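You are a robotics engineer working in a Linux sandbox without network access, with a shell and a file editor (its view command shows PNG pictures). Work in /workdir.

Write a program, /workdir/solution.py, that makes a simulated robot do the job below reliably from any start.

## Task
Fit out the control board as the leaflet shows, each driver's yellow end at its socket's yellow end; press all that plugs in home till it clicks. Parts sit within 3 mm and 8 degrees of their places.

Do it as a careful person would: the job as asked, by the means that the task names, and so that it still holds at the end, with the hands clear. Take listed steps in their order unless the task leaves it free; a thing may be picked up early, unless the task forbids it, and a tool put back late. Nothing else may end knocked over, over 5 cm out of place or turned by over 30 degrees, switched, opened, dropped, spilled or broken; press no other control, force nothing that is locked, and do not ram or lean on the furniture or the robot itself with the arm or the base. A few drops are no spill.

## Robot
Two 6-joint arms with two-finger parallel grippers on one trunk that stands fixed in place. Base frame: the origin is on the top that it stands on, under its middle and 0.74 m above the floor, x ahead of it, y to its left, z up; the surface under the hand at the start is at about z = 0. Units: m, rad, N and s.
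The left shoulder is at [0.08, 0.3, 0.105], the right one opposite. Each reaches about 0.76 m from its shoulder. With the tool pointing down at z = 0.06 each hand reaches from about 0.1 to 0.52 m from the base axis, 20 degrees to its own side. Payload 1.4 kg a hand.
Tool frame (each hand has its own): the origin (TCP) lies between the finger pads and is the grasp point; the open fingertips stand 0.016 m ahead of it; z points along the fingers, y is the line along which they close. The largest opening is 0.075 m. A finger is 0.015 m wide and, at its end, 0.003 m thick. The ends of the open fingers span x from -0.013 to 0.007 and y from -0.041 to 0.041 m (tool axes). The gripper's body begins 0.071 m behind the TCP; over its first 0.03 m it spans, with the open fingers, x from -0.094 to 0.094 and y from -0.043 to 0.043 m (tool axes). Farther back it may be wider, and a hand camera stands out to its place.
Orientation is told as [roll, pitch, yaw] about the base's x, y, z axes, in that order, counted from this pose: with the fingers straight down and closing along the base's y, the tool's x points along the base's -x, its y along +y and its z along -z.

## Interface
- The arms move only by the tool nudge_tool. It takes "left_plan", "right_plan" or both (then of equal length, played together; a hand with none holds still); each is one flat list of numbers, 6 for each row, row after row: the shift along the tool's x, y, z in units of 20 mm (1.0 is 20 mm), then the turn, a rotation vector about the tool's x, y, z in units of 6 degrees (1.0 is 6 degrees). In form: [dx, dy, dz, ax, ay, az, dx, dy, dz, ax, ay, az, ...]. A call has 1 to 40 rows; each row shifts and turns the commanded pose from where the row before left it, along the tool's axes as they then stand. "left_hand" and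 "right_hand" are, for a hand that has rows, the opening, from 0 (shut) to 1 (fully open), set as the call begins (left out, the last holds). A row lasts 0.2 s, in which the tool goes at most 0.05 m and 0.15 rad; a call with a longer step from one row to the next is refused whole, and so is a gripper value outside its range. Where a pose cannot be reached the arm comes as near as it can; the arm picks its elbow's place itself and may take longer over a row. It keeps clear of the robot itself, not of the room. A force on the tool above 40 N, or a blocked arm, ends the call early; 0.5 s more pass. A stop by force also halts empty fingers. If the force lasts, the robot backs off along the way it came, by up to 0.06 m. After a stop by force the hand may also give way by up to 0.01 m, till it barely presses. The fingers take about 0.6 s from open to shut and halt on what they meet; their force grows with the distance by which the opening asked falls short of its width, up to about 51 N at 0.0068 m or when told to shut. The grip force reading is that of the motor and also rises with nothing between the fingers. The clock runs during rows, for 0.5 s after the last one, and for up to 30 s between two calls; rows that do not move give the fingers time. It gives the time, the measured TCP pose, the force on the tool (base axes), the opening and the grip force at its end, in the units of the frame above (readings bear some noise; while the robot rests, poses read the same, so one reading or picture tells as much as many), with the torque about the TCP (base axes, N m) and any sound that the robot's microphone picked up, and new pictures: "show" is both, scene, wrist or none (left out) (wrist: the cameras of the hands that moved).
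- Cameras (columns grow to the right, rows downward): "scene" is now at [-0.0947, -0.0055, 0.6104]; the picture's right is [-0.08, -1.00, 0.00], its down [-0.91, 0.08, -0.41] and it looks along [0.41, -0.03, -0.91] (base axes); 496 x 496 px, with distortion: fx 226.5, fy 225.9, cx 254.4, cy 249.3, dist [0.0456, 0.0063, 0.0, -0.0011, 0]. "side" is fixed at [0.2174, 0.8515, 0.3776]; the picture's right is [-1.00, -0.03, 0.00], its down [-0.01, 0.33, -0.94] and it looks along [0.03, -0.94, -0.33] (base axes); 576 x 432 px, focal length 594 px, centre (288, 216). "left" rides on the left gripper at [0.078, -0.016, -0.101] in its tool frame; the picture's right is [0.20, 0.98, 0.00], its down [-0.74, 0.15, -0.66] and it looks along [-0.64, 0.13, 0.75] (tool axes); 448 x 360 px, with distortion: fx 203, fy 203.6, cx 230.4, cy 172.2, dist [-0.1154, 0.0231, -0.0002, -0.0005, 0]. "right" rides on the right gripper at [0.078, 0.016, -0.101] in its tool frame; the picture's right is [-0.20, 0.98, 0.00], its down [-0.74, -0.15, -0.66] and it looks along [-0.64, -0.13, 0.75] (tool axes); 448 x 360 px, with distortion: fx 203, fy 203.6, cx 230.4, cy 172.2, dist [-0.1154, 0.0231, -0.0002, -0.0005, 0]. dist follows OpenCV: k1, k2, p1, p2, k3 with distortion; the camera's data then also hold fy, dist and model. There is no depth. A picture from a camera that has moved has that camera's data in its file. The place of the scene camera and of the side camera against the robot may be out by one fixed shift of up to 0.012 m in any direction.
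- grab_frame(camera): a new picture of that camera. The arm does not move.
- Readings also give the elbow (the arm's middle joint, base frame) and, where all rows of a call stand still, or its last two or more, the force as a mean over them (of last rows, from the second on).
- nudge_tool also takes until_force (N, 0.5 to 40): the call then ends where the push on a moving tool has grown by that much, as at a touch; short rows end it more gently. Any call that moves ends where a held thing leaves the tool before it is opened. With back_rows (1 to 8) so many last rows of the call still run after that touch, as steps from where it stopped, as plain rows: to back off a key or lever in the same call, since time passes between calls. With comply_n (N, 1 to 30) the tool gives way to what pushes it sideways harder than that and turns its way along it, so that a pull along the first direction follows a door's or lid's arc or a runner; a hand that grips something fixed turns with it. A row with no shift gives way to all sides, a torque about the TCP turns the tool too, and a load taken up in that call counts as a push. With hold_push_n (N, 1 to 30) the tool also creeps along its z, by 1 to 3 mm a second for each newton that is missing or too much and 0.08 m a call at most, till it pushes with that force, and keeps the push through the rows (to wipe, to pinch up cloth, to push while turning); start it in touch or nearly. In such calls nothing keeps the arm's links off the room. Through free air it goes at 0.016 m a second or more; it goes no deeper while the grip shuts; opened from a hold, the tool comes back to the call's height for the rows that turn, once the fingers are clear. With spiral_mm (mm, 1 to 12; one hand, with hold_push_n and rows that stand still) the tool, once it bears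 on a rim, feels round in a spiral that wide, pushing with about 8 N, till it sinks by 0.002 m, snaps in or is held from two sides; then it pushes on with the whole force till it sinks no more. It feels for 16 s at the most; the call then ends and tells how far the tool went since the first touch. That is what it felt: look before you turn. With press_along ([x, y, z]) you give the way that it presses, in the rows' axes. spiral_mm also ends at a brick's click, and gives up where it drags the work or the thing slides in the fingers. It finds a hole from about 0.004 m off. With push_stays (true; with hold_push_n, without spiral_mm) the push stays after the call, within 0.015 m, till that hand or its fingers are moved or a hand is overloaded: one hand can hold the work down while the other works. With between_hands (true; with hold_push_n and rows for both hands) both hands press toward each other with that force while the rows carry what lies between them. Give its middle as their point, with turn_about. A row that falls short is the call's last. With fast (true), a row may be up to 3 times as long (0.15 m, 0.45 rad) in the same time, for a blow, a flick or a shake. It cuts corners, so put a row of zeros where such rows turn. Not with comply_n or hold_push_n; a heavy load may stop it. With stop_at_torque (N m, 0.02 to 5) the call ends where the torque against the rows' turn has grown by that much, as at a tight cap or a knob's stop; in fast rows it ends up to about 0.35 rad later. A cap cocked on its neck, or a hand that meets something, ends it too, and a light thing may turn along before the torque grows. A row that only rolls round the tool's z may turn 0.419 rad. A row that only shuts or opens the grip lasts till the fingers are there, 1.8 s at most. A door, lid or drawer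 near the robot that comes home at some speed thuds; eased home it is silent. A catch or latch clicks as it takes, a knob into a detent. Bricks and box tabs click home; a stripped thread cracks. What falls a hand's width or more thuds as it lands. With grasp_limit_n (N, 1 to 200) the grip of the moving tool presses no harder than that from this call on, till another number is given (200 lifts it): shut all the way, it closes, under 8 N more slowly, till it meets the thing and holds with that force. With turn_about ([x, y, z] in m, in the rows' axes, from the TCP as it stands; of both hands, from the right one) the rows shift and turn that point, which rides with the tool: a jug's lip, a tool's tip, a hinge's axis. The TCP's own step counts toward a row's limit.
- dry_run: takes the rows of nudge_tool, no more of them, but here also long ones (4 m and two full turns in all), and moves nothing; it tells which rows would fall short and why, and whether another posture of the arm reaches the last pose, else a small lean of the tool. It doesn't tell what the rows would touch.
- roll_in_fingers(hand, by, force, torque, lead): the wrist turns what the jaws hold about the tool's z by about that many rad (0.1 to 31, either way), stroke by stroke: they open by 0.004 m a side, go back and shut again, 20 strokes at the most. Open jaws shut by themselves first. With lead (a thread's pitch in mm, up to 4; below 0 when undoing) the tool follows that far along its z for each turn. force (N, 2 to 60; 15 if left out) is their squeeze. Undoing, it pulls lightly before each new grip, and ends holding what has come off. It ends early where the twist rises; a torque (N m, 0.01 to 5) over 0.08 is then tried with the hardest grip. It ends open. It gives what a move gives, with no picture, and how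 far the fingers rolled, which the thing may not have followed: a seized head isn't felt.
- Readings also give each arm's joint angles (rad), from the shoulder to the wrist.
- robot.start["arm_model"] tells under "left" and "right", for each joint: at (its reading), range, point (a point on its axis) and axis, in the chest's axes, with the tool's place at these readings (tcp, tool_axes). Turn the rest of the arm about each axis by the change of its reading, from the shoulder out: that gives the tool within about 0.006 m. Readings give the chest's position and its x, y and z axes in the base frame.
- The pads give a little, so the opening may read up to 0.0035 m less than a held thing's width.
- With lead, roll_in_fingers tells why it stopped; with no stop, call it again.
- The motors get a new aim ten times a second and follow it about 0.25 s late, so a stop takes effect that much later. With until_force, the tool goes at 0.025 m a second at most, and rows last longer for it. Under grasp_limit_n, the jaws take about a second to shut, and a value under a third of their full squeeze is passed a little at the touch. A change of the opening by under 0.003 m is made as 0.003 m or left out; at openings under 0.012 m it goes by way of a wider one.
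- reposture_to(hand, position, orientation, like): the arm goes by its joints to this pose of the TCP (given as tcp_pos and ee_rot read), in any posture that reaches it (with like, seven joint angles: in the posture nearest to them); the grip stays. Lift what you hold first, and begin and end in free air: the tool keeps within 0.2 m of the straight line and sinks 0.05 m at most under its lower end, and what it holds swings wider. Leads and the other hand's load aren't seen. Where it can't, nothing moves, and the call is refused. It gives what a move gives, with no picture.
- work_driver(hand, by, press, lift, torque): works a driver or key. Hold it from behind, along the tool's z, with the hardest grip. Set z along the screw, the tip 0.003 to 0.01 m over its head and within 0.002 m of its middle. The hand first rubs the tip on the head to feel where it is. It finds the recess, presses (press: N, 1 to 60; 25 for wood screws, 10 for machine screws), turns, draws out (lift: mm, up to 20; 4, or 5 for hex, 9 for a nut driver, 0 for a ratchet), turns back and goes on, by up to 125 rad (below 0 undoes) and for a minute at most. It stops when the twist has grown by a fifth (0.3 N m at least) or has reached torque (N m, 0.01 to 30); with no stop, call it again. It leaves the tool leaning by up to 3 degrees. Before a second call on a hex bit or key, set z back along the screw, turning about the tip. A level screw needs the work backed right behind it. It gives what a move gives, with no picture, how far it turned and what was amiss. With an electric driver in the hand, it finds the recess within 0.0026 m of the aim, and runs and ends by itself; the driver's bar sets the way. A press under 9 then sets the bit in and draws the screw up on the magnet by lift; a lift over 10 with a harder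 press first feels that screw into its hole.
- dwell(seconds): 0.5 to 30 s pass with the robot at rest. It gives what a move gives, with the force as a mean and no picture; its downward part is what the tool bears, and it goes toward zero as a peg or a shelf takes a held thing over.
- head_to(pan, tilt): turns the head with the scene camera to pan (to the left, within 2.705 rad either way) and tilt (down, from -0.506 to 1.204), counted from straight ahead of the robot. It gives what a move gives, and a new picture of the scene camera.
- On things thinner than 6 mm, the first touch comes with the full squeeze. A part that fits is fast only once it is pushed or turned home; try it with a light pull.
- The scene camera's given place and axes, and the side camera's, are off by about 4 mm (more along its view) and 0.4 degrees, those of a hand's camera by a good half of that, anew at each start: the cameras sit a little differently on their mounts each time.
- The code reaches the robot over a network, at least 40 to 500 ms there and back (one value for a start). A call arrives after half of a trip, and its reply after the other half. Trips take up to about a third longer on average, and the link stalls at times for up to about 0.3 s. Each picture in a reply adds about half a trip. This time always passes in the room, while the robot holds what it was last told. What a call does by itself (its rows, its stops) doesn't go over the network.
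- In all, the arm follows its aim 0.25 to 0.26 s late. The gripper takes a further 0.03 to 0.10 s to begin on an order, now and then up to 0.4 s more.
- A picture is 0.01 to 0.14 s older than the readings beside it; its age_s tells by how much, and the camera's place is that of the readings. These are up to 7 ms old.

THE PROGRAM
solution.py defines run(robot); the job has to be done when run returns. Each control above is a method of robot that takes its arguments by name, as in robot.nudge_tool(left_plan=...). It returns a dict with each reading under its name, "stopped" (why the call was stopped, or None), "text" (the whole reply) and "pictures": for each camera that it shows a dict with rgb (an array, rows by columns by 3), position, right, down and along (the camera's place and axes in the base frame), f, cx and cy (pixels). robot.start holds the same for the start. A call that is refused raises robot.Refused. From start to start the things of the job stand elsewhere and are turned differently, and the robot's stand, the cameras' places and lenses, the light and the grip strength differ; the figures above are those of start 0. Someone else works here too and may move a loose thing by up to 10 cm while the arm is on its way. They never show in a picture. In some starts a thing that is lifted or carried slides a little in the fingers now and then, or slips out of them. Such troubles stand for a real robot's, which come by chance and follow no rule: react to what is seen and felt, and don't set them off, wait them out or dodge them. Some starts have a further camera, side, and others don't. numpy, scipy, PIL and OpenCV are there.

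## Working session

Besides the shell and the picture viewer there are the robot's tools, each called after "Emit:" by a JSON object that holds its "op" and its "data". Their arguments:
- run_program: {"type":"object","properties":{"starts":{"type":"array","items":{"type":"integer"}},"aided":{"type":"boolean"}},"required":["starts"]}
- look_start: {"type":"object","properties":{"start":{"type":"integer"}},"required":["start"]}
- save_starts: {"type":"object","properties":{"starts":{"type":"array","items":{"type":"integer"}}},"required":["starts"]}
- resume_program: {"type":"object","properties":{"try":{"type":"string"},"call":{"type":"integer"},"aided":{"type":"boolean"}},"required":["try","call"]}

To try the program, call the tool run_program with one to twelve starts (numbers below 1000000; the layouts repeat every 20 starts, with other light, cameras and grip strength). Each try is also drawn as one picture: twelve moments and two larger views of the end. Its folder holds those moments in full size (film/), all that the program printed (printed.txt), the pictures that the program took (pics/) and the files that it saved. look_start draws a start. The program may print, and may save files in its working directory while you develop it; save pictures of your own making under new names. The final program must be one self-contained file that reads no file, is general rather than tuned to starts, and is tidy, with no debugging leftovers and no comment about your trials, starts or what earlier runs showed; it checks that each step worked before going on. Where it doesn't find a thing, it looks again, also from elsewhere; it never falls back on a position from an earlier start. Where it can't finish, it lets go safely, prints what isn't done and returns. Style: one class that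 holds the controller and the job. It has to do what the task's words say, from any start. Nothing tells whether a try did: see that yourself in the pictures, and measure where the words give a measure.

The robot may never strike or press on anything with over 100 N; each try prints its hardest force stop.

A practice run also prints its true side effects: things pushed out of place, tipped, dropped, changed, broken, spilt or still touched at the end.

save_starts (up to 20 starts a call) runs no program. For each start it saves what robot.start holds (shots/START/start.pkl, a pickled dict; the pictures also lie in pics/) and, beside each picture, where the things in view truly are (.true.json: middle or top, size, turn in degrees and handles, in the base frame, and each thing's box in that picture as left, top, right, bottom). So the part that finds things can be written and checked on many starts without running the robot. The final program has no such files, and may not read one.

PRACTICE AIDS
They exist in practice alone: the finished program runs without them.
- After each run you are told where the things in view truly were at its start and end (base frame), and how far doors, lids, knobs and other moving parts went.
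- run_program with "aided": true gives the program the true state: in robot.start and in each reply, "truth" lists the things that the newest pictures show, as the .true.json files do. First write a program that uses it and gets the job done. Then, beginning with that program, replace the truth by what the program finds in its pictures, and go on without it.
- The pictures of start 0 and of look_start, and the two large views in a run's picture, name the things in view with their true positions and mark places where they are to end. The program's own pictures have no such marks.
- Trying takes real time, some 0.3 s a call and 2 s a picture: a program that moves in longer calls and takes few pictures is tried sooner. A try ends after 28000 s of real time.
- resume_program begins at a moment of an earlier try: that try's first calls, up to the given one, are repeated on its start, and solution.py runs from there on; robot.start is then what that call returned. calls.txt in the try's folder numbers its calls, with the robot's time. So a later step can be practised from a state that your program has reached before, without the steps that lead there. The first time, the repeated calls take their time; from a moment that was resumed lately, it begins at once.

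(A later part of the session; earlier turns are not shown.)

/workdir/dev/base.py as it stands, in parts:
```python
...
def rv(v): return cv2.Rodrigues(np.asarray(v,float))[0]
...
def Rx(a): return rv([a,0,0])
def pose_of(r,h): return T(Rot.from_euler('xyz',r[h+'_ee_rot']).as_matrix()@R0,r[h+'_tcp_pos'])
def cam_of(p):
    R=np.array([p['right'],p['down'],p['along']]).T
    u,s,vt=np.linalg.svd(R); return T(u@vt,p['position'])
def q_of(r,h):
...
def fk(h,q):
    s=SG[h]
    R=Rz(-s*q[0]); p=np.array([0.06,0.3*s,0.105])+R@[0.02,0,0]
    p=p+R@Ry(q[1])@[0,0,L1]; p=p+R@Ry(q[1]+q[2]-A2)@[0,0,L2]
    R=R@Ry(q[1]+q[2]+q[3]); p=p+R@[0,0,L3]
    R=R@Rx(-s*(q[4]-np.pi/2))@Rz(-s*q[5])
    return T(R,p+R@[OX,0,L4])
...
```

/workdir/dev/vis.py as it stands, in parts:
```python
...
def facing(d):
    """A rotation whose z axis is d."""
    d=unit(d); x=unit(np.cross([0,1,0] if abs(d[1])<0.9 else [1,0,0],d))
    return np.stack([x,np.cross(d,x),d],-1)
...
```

View /workdir/v/a.png

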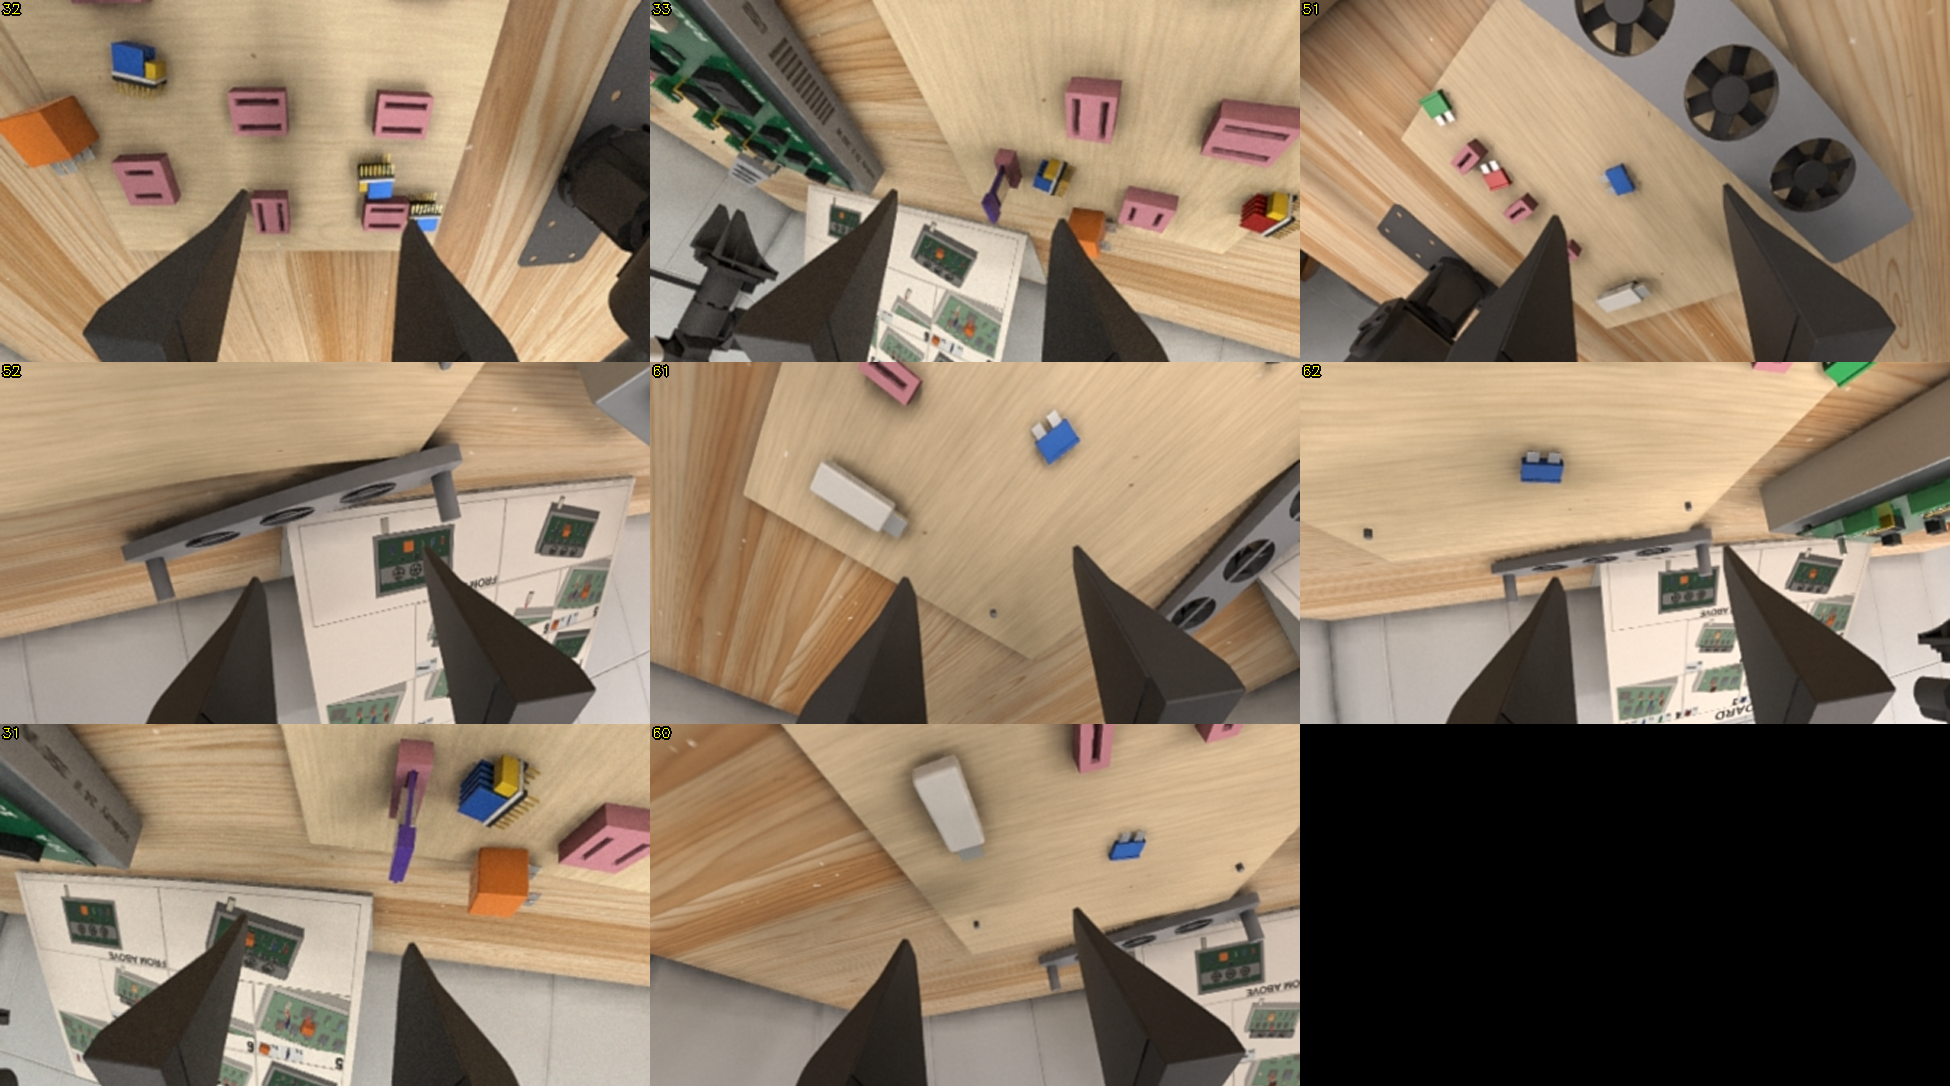

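View /workdir/v/all.png

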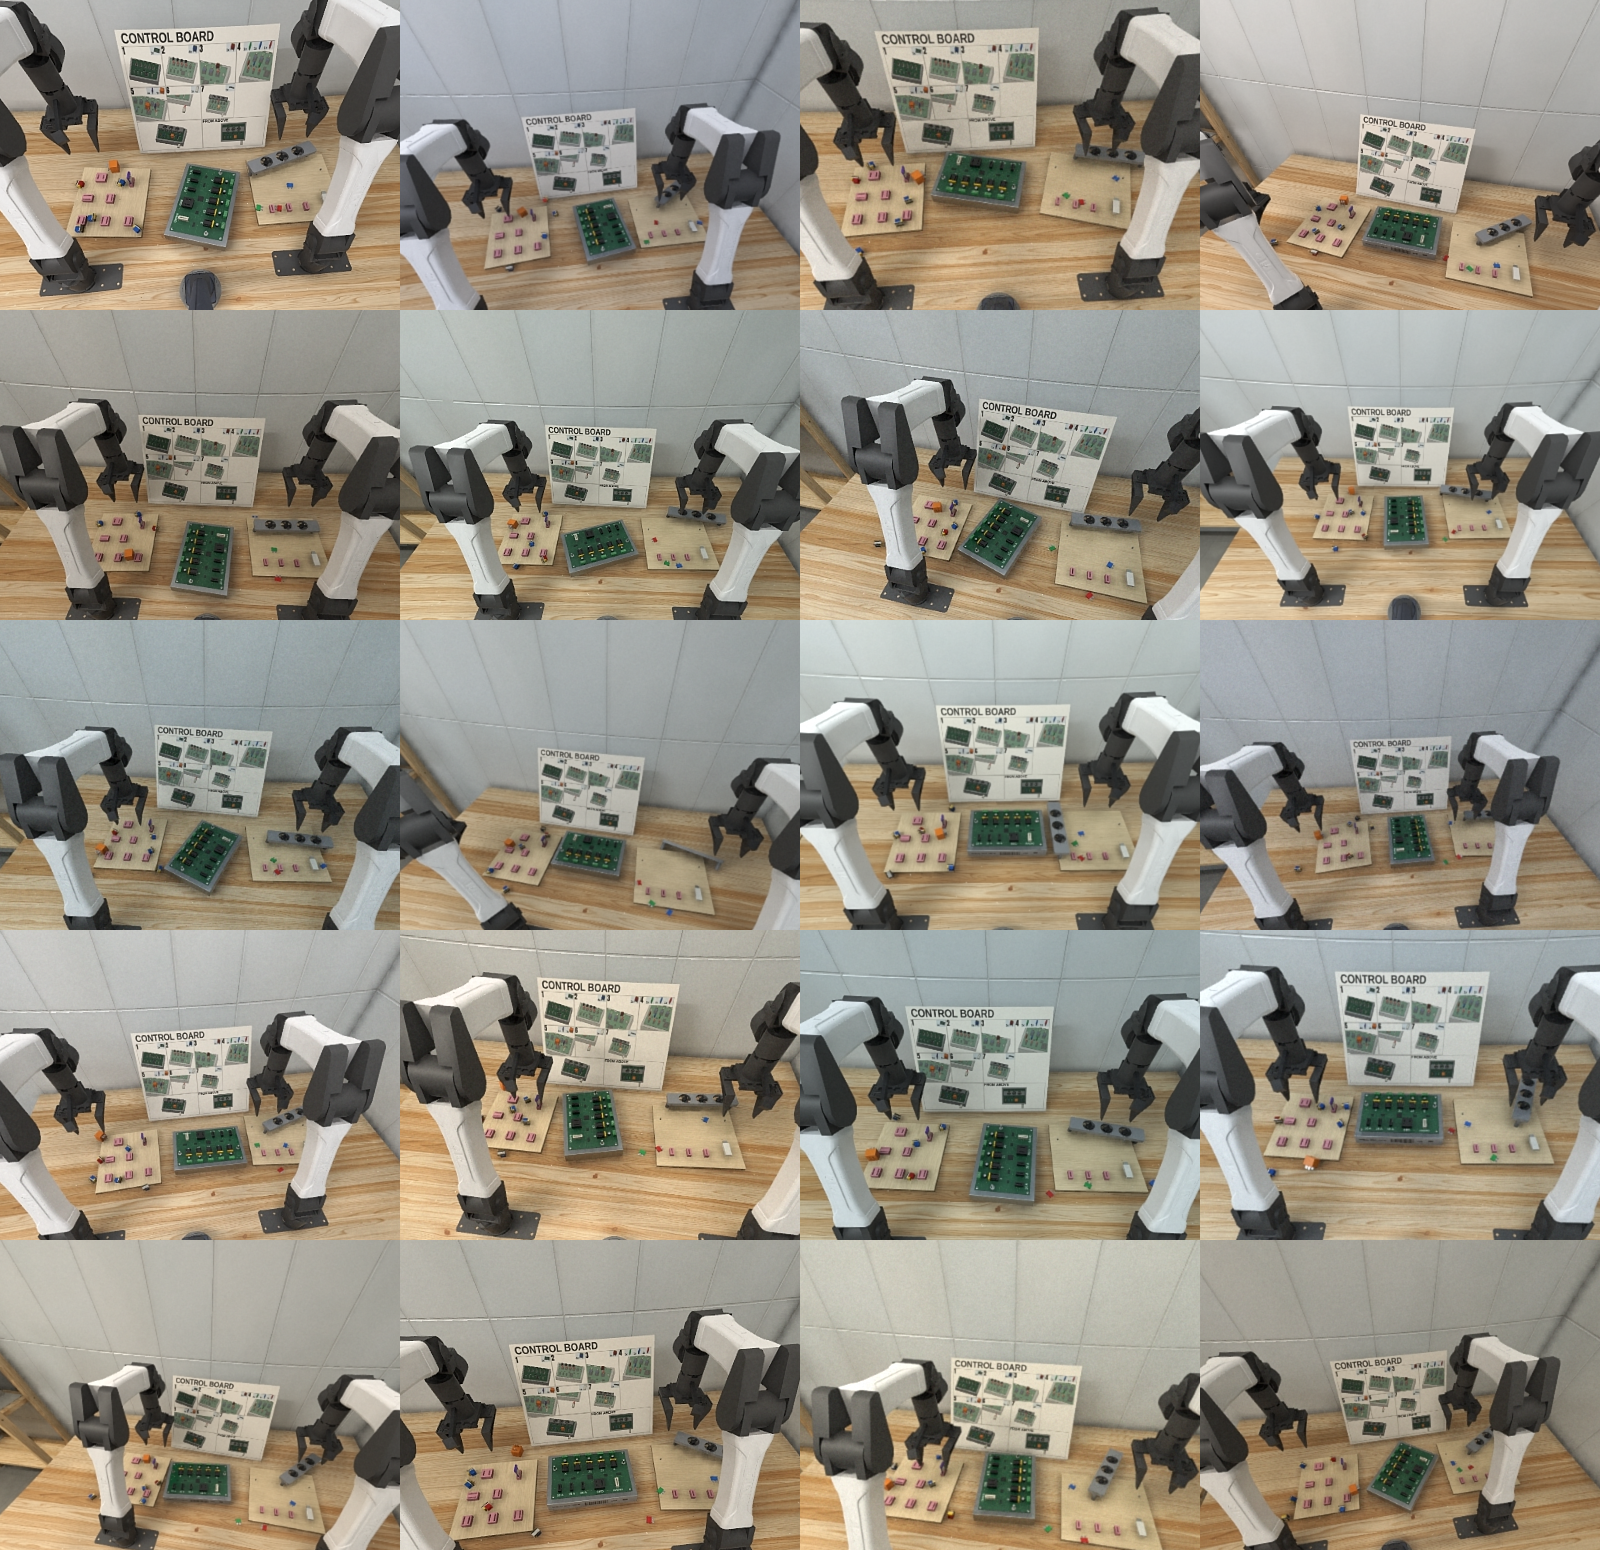

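```bash
mkdir -p /workdir/src && cd /workdir
cat > src/a_geometry.py <<'EOF'
"""Fits out the control board with two arms.

Everything is found by matching drawn models against the pictures. One Kalman filter holds the places of all
things and the errors of both arms. A part that lies the wrong way for its socket is passed from hand to hand
till one hand can plug it in. Models are written in mm; all else is in m, rad and N.
"""
from types import SimpleNamespace as Record

import cv2
import numpy as np

F32 = np.float32
MM = 1e-3
X_AXIS, Y_AXIS, Z_AXIS = np.eye(3)
SKEW = -np.cross(np.eye(3)[:, None], np.eye(3)).reshape(3, 9)
DOWN = np.diag([-1.0, 1.0, -1.0])


# ---------------------------------------------------------------- poses

def norm(v):
    return np.linalg.norm(v, axis=-1)


def unit(v):
    return np.asarray(v, float) / norm(v)[..., None]


def rot(v):
    """Rotation matrices of rotation vectors."""
    v = np.asarray(v, float)
    angle = norm(v)[..., None, None] + 1e-12
    cross = (v @ SKEW).reshape(v.shape + (3,))
    return np.eye(3) + np.sin(angle) / angle * cross + (1 - np.cos(angle)) / angle ** 2 * (cross @ cross)


def spin(axis, angle):
    return rot(np.multiply.outer(angle, axis))


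def turn_of(R):
    """Rotation vectors of rotation matrices."""
    vectors = [cv2.Rodrigues(r)[0] for r in np.reshape(R, (-1, 3, 3))]
    return np.reshape(vectors, R.shape[:-1])


def facing(d):
    """A rotation whose z axis is d."""
    d = unit(d)
    x = unit(np.cross(np.where(abs(d[..., 1:2]) < 0.9, Y_AXIS, X_AXIS), d))
    return np.stack([x, np.cross(d, x), d], -1)


def pose(R=np.eye(3), p=(0, 0, 0)):
    M = np.zeros(np.broadcast_shapes(np.shape(R)[:-2], np.shape(p)[:-1]) + (4, 4))
    M[..., :3, :3], M[..., :3, 3], M[..., 3, 3] = R, p, 1
    return M


def shifted(M, d):
    return pose(M[..., :3, :3], M[..., :3, 3] + d)


def inv(M):
    R = np.swapaxes(M[..., :3, :3], -1, -2)
    return pose(R, -(R @ M[..., :3, 3:])[..., 0])


def carry(M, points):
    """Points (or one point) of a frame, or of each of many frames, in the outer frame."""
    points = np.asarray(points)
    origin = M[..., :3, 3] if points.ndim == 1 else M[..., None, :3, 3]
    return points @ np.swapaxes(M[..., :3, :3], -1, -2) + origin


def twist(d, pivot):
    """The motion that turns by d[3:] about the pivot and shifts by d[:3]."""
    R = rot(d[..., 3:])
    return pose(R, d[..., :3] + pivot - R @ pivot)


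def gap(A, B, pivot):
    """The twist about the pivot that takes B to A."""
    D = A @ inv(B)
    return np.concatenate([carry(D, pivot) - pivot, turn_of(D[..., :3, :3])], -1)


def straight(A, B, step=0.03, turn=0.12):
    """Poses on the straight way from A to B."""
    d = gap(B, A, A[:3, 3])
    rows = max(1, int(np.ceil(max(norm(d[:3]) / step, norm(d[3:]) / turn))))
    return twist(np.linspace(0, 1, rows + 1)[:, None] * d, A[:3, 3]) @ A


def scatter(shift, turn, R=np.eye(3)):
    """Covariance of a twist with these deviations along the axes of R."""
    axes = np.kron(np.eye(2), R)
    return axes @ np.diag(np.r_[np.broadcast_to(shift, 3), np.broadcast_to(turn, 3)] ** 2) @ axes.T


# ---------------------------------------------------------------- arms

HANDS = ('left', 'right')
OTHER = {'left': 'right', 'right': 'left'}
SIDE = {'left': 1, 'right': -1}
SHOULDER, UPPER_ARM, FOREARM, WRIST = 0.02, 0.264, 0.25224, 0.074
TOOL = np.array([0.044, 0, 0.1663])
JOINT_AXES = np.array([Z_AXIS, Y_AXIS, Y_AXIS, Y_AXIS, X_AXIS, Z_AXIS])
LINKS = np.array([SHOULDER * X_AXIS, UPPER_ARM * Z_AXIS, FOREARM * Z_AXIS, WRIST * Z_AXIS, 0 * Z_AXIS, TOOL])
LINK_MASSES = np.array([0, 1.3, 0.9, 0.45, 0.35, 0.7])
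JOINT_LOW = np.array([-2.5, -1.5359, 0.25, -1.2957, -1.45, -2.0595])
JOINT_HIGH = np.array([2.5, 2.0595, 2.8141, 1.7760, 1.45, 2.0595])
FULL_OPENING = 0.075


def arm_base(hand):
    return np.array([0.06, 0.3 * SIDE[hand], 0.105])


def link_frames(hand, q):
    """The frames at the six joints, each turned with its link, and last that of the tool."""
    turns, M, frames = pose(rot(q[..., None] * JOINT_AXES)), pose(p=arm_base(hand)), []
    for k, link in enumerate(pose(p=LINKS)):
        frames.append(M @ turns[..., k, :, :])
        M = frames[-1] @ link
    return np.stack(frames + [M], -3)


def tool_at(hand, q):
    return link_frames(hand, q)[..., -1, :, :]


def joints_for(hand, M):
    """Joint angles for tool poses, and the room left to the nearest limit (below 0: out of reach)."""
    R = M[..., :3, :3]
    wrist, z = M[..., :3, 3] - R @ TOOL - arm_base(hand), R[..., 2]
    swing = np.arctan2(wrist[..., 1], wrist[..., 0])
    c, s = np.cos(swing), np.sin(swing)
    pitch = np.arctan2(-c * z[..., 0] - s * z[..., 1], -z[..., 2]) + np.pi
    yaw = np.arcsin(np.clip(s * z[..., 0] - c * z[..., 1], -1, 1))
    axis = np.stack([c * np.cos(pitch), s * np.cos(pitch), -np.sin(pitch)], -1)
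    roll = -np.arctan2((axis * R[..., 1]).sum(-1), (axis * R[..., 0]).sum(-1))
    out = norm(wrist[..., :2]) - SHOULDER - WRIST * np.sin(pitch)
    up = wrist[..., 2] - WRIST * np.cos(pitch)
    stretch = (out ** 2 + up ** 2 - UPPER_ARM ** 2 - FOREARM ** 2) / (2 * UPPER_ARM * FOREARM)
    elbow = np.arccos(np.clip(stretch, -1, 1))
    lift = np.arctan2(out, up) - np.arctan2(FOREARM * np.sin(elbow), UPPER_ARM + FOREARM * np.cos(elbow))
    q = np.stack([swing, lift, elbow, pitch - lift - elbow, yaw, roll], -1)
    return q, np.minimum(q - JOINT_LOW, JOINT_HIGH - q).min(-1) - np.maximum(stretch - 1, 0)


def gravity_torques(hand, q):
    frames = link_frames(hand, q)
    joints = frames[..., :6, :3, 3]
    centres = joints + (frames[..., :6, :3, :3] @ (LINKS / 2)[..., None])[..., 0]
    moment = np.cumsum((centres * LINK_MASSES[:, None])[..., ::-1, :], -2)[..., ::-1, :]
    lever = moment - joints * np.cumsum(LINK_MASSES[::-1])[::-1, None]
    axes = (frames[..., :6, :3, :3] @ JOINT_AXES[..., None])[..., 0]
    return 9.81 * (axes[..., 1] * lever[..., 0] - axes[..., 0] * lever[..., 1])


def rows_for(path):
    """The plan of nudge_tool that leads along tool poses."""
    steps = inv(path[:-1]) @ path[1:]
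    return np.c_[steps[:, :3, 3] / 0.02, turn_of(steps[:, :3, :3]) / np.radians(6)]


def tool_reading(reply, hand):
    roll, pitch, yaw = reply[hand + '_ee_rot']
    return pose(spin(Z_AXIS, yaw) @ spin(Y_AXIS, pitch) @ spin(X_AXIS, roll) @ DOWN, reply[hand + '_tcp_pos'])


def camera_reading(picture):
    u, _, vt = np.linalg.svd(np.array([picture['right'], picture['down'], picture['along']]).T)
    return pose(u @ vt, picture['position'])
EOF
cat > /tmp/t.py <<'EOF'
import sys; sys.path[:0]=['/workdir/dev','/workdir/src']
import base as B, pickle
from a_geometry import *
rng=np.random.default_rng(0)
print(abs(rot([.1,.2,.3])-B.rv([.1,.2,.3])).max())
for h in HANDS:
    q=rng.uniform([-1,0,.5,-1,.5,-2],[1,1,2,1,2.5,2]); M=B.fk(h,q); a,m=joints_for(h,M); print(a,m,abs(tool_at(h,a)-M).max())
    g=gravity_torques(h,a); 
    def U(a):
        f=link_frames(h,a); return 9.81*sum(LINK_MASSES[k]*carry(f[k],LINKS[k]/2)[2] for k in range(6))
    print(g,[-(U(a+1e-5*e)-U(a))/1e-5 for e in np.eye(6)])
for s in range(4):
    r=pickle.load(open(f'/workdir/shots/{s}/start.pkl','rb'))
    print((inv(tool_reading(r,'left'))@camera_reading(r['pictures']['left']))[:3].round(4).tolist(), r['pictures']['left']['f'],r['left_ee_rot'],r['left_tcp_pos'],r['right_tcp_pos'],r['head pan, tilt'])
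print([k for k in r['pictures']['left'] if k!='rgb'], r['pictures']['left']['right'])
EOF
python3 /tmp/t.py
```

```text
3.752553823233029e-14
[-0.27392337  0.26978671  0.32129029  5.55641058 -0.55574415 -1.65102231] -3.7804105782366433 1.3404555243567984e-12
[ 0.          4.58059839  2.47530733 -0.21357648 -0.1717219  -0.02670048] [np.float64(-0.0), np.float64(4.580663860664913), np.float64(2.475334736828927), np.float64(-0.2135691040905385), np.float64(-0.17171910187130376), np.float64(-0.026700094224452183)]
[ 0.21327155  0.72949656  1.07526749  1.11031485  0.56091078 -1.989046  ] 0.07045400068059227 1.3655743202889425e-12
[ 0.00000000e+00  1.03181573e+01  5.05350998e+00  3.59752109e-01
 -4.09895980e-01 -8.03489626e-04] [np.float64(-0.0), np.float64(10.318174665258084), np.float64(5.053497952722807), np.float64(0.3597456704973467), np.float64(-0.4098979779598721), np.float64(-0.0008030629494726326)]
[[0.2045, -0.7381, -0.643, 0.0778], [0.9789, 0.154, 0.1346, -0.016], [-0.0003, -0.6569, 0.754, -0.1009]] 203.0 [-0.007, 0.019, -0.002] [0.3973, 0.296, 0.112] [0.3987, -0.2964, 0.1189] [-0.084, 1.143]
[[0.2032, -0.7384, -0.643, 0.0784], [0.9791, 0.1529, 0.1339, -0.0165], [-0.0005, -0.6568, 0.7541, -0.1009]] 203.0 [-0.005, 0.016, 0.0] [0.3977, 0.2961, 0.1124] [0.3984, -0.2965, 0.1188] [-0.113, 0.932]
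[[0.2022, -0.7383, -0.6434, 0.0784], [0.9793, 0.1526, 0.1327, -0.0168], [0.0002, -0.657, 0.7539, -0.101]] 203.0 [-0.005, 0.021, 0.0] [0.397, 0.2965, 0.1122] [0.399, -0.2971, 0.1188] [-0.07, 1.075]
[[0.2038, -0.7384, -0.6428, 0.0786], [0.979, 0.155, 0.1324, -0.0163], [0.0018, -0.6563, 0.7545, -0.1009]] 203.0 [0.012, 0.005, 0.002] [0.2343, 0.609, 0.1031] [0.3966, -0.2968, 0.1256] [0.236, 0.866]
['position', 'right', 'down', 'along', 'f', 'cx', 'cy', 'fy', 'dist', 'model', 'age_s'] [-0.2057  0.9785  0.011 ]
```

```bash
cd /workdir && cat > /tmp/t.py <<'EOF'
import sys; sys.path[:0]=['/workdir/dev','/workdir/src']
import pickle
from a_geometry import *
np.set_printoptions(precision=3,suppress=True,linewidth=200)
L=pickle.load(open('/workdir/runs/004_start0/log.pkl','rb'))
for h in HANDS:
    M=np.array([inv(tool_reading(r,h))@camera_reading(r['pictures'][h]) for t,hh,r in L if hh==h])
    d=gap(M,M[0],M[0][:3,3]); print(M[:,:3,3].mean(0)*1e3,d.std(0)*1e3); print(M[:,:3,:3].mean(0).round(4).tolist())
    E=[];E2=[]
    for t,hh,r in L:
        if hh!=h: continue
        q=np.array(r[h+'_joint angles'])[[0,1,3,4,5,6]]; s=SIDE[h]; a=np.array([-s*q[0],q[1],q[2]-.24017,q[3]+.24017,-s*(q[4]-np.pi/2),-s*q[5]]); F=tool_at(h,a)
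        E.append(gap(tool_reading(r,h),F,F[:3,3])); E2.append(gap(camera_reading(r['pictures'][h])@inv(M[0]),F,F[:3,3]))
    print(np.std(E,0)*1e3,np.std(E2,0)*1e3)
EOF
python3 /tmp/t.py
```

```text
[  77.939  -15.983 -100.864] [0.353 0.317 0.244 0.625 0.746 0.595]
[[0.2034, -0.7384, -0.643], [0.9791, 0.1529, 0.1341], [-0.0007, -0.6568, 0.7541]]
[0.2   0.259 0.313 1.109 1.109 0.975] [0.307 0.403 0.309 1.019 0.892 0.704]
[  78.549   16.281 -100.31 ] [0.559 0.504 0.362 0.775 0.673 0.609]
[[-0.2025, -0.7386, -0.6431], [0.9793, -0.1528, -0.1328], [-0.0002, -0.6566, 0.7542]]
[0.199 0.221 0.306 0.9   0.881 1.052] [0.588 0.55  0.311 1.716 1.393 1.052]
```

```bash
cd /workdir && cat >> /tmp/t.py <<'EOF'
for t,h,r in L[6:16]+L[44:58]:
    p=r['pictures'][h]; M=inv(tool_reading(r,h))@camera_reading(p); print(h,np.array(p['position'])*1e3,np.array(r[h+'_tcp_pos'])*1e3,M[:3,3]*1e3,p['age_s'],(camera_reading(p)[:3,3]-carry(tool_reading(r,h),[.078,-.016*SIDE[h],-.101]))*1e3)
EOF
python3 /tmp/t.py | tail -24
```

```text
left [334.8  -0.1 204.5] [277.8 -37.7  95.4] [  78.267  -16.382 -100.854] 0.027 [ 0.094  0.469 -0.097]
left [253.4 -91.  202.2] [ 341.2 -108.4  110.2] [  77.707  -16.009 -100.901] 0.019 [ 0.303 -0.019 -0.062]
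left [230.  -10.5 197.7] [288.8  34.7  92.9] [  77.711  -16.041 -100.932] 0.04 [ 0.28   0.061 -0.091]
left [185.3 -63.7 206.2] [233.1  -6.5 101.5] [  77.655  -16.502 -101.075] 0.041 [ 0.594 -0.119  0.101]
left [174.1 -13.  201.6] [249.6  28.2 106.3] [  77.809  -16.271 -100.801] 0.016 [ 0.35  -0.13  -0.099]
left [144.3 -71.3 202.9] [224.  -66.1 102.2] [  78.043  -15.787 -100.894] 0.037 [-0.054  0.191 -0.139]
left [100.5  28.4 132.8] [214.2 -17.7  95.4] [  78.003  -15.705 -100.601] 0.031 [ 0.325  0.122 -0.355]
left [ 138.  -111.9  149.1] [248.6 -60.8 109.2] [  77.457  -15.907 -100.911] 0.032 [0.41  0.311 0.217]
left [328.5  73.1 162.3] [255.2 -17.7 107.3] [  78.108  -16.598 -101.322] 0.022 [-0.238  0.56   0.321]
left [234.3 111.6 128.6] [203.1  -9.5  97. ] [  78.355  -16.061 -101.191] 0.026 [ 0.092  0.392 -0.068]
right [163.6 -17.4 192.5] [196.5  62.7  98.1] [ 78.351  16.949 -99.918] 0.05 [-1.125  0.145 -0.953]
right [141.  -20.8 202.3] [212.2 -16.2  95.7] [ 78.954  16.149 -99.798] 0.037 [-1.068  0.137 -1.103]
right [108.7  36.5 143.3] [215.4 -19.4  97.1] [  78.919   16.252 -100.756] 0.038 [-0.549  0.446 -0.683]
right [ 128.3 -126.2  123.7] [195.5 -18.7 101.7] [  78.71    17.023 -100.354] 0.037 [-1.081  0.436 -0.781]
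right [ 296.7 -143.9  165.8] [237.8 -47.1 106.7] [ 77.862  16.902 -99.92 ] 0.02 [-1.208 -0.11  -0.724]
right [ 375.2 -115.7  164.1] [324.1 -15.5 103.7] [ 77.758  16.865 -99.844] 0.035 [-1.207  0.082 -0.825]
right [196.8  77.5 171.2] [282.2   7.6 105.1] [  78.988   15.566 -100.334] 0.023 [-0.717  0.165 -1.033]
right [ 391.6 -249.7  187.4] [ 330.5 -298.5   86.7] [ 77.749  15.734 -99.813] 0.049 [-0.503  0.057 -1.134]
right [ 269.7 -281.5   97.4] [ 393.8 -248.4   84.6] [  78.981   16.406 -100.763] 0.044 [-0.647  0.285 -0.827]
right [ 188.2 -214.6  180.4] [ 243.4 -291.7   93.8] [  78.812   16.65  -100.012] 0.03 [-0.785  0.399 -1.132]
right [  98.2 -197.4  117.6] [ 214.3 -244.9   87.8] [  78.978   16.287 -100.602] 0.03 [-0.531  0.174 -0.941]
right [ 100.5 -247.4  147.8] [ 213.6 -257.1   87.1] [  79.019   16.432 -100.281] 0.048 [-0.733 -0.169 -1.085]
right [ 101.4 -248.8  148.4] [ 214.  -258.    86.7] [  78.839   16.894 -100.346] 0.02 [-0.733  0.326 -1.134]
right [ 227.8 -157.7  182.4] [ 257.7 -227.6   79.1] [  78.556   15.877 -100.139] 0.047 [-0.377  0.454 -0.847]
```

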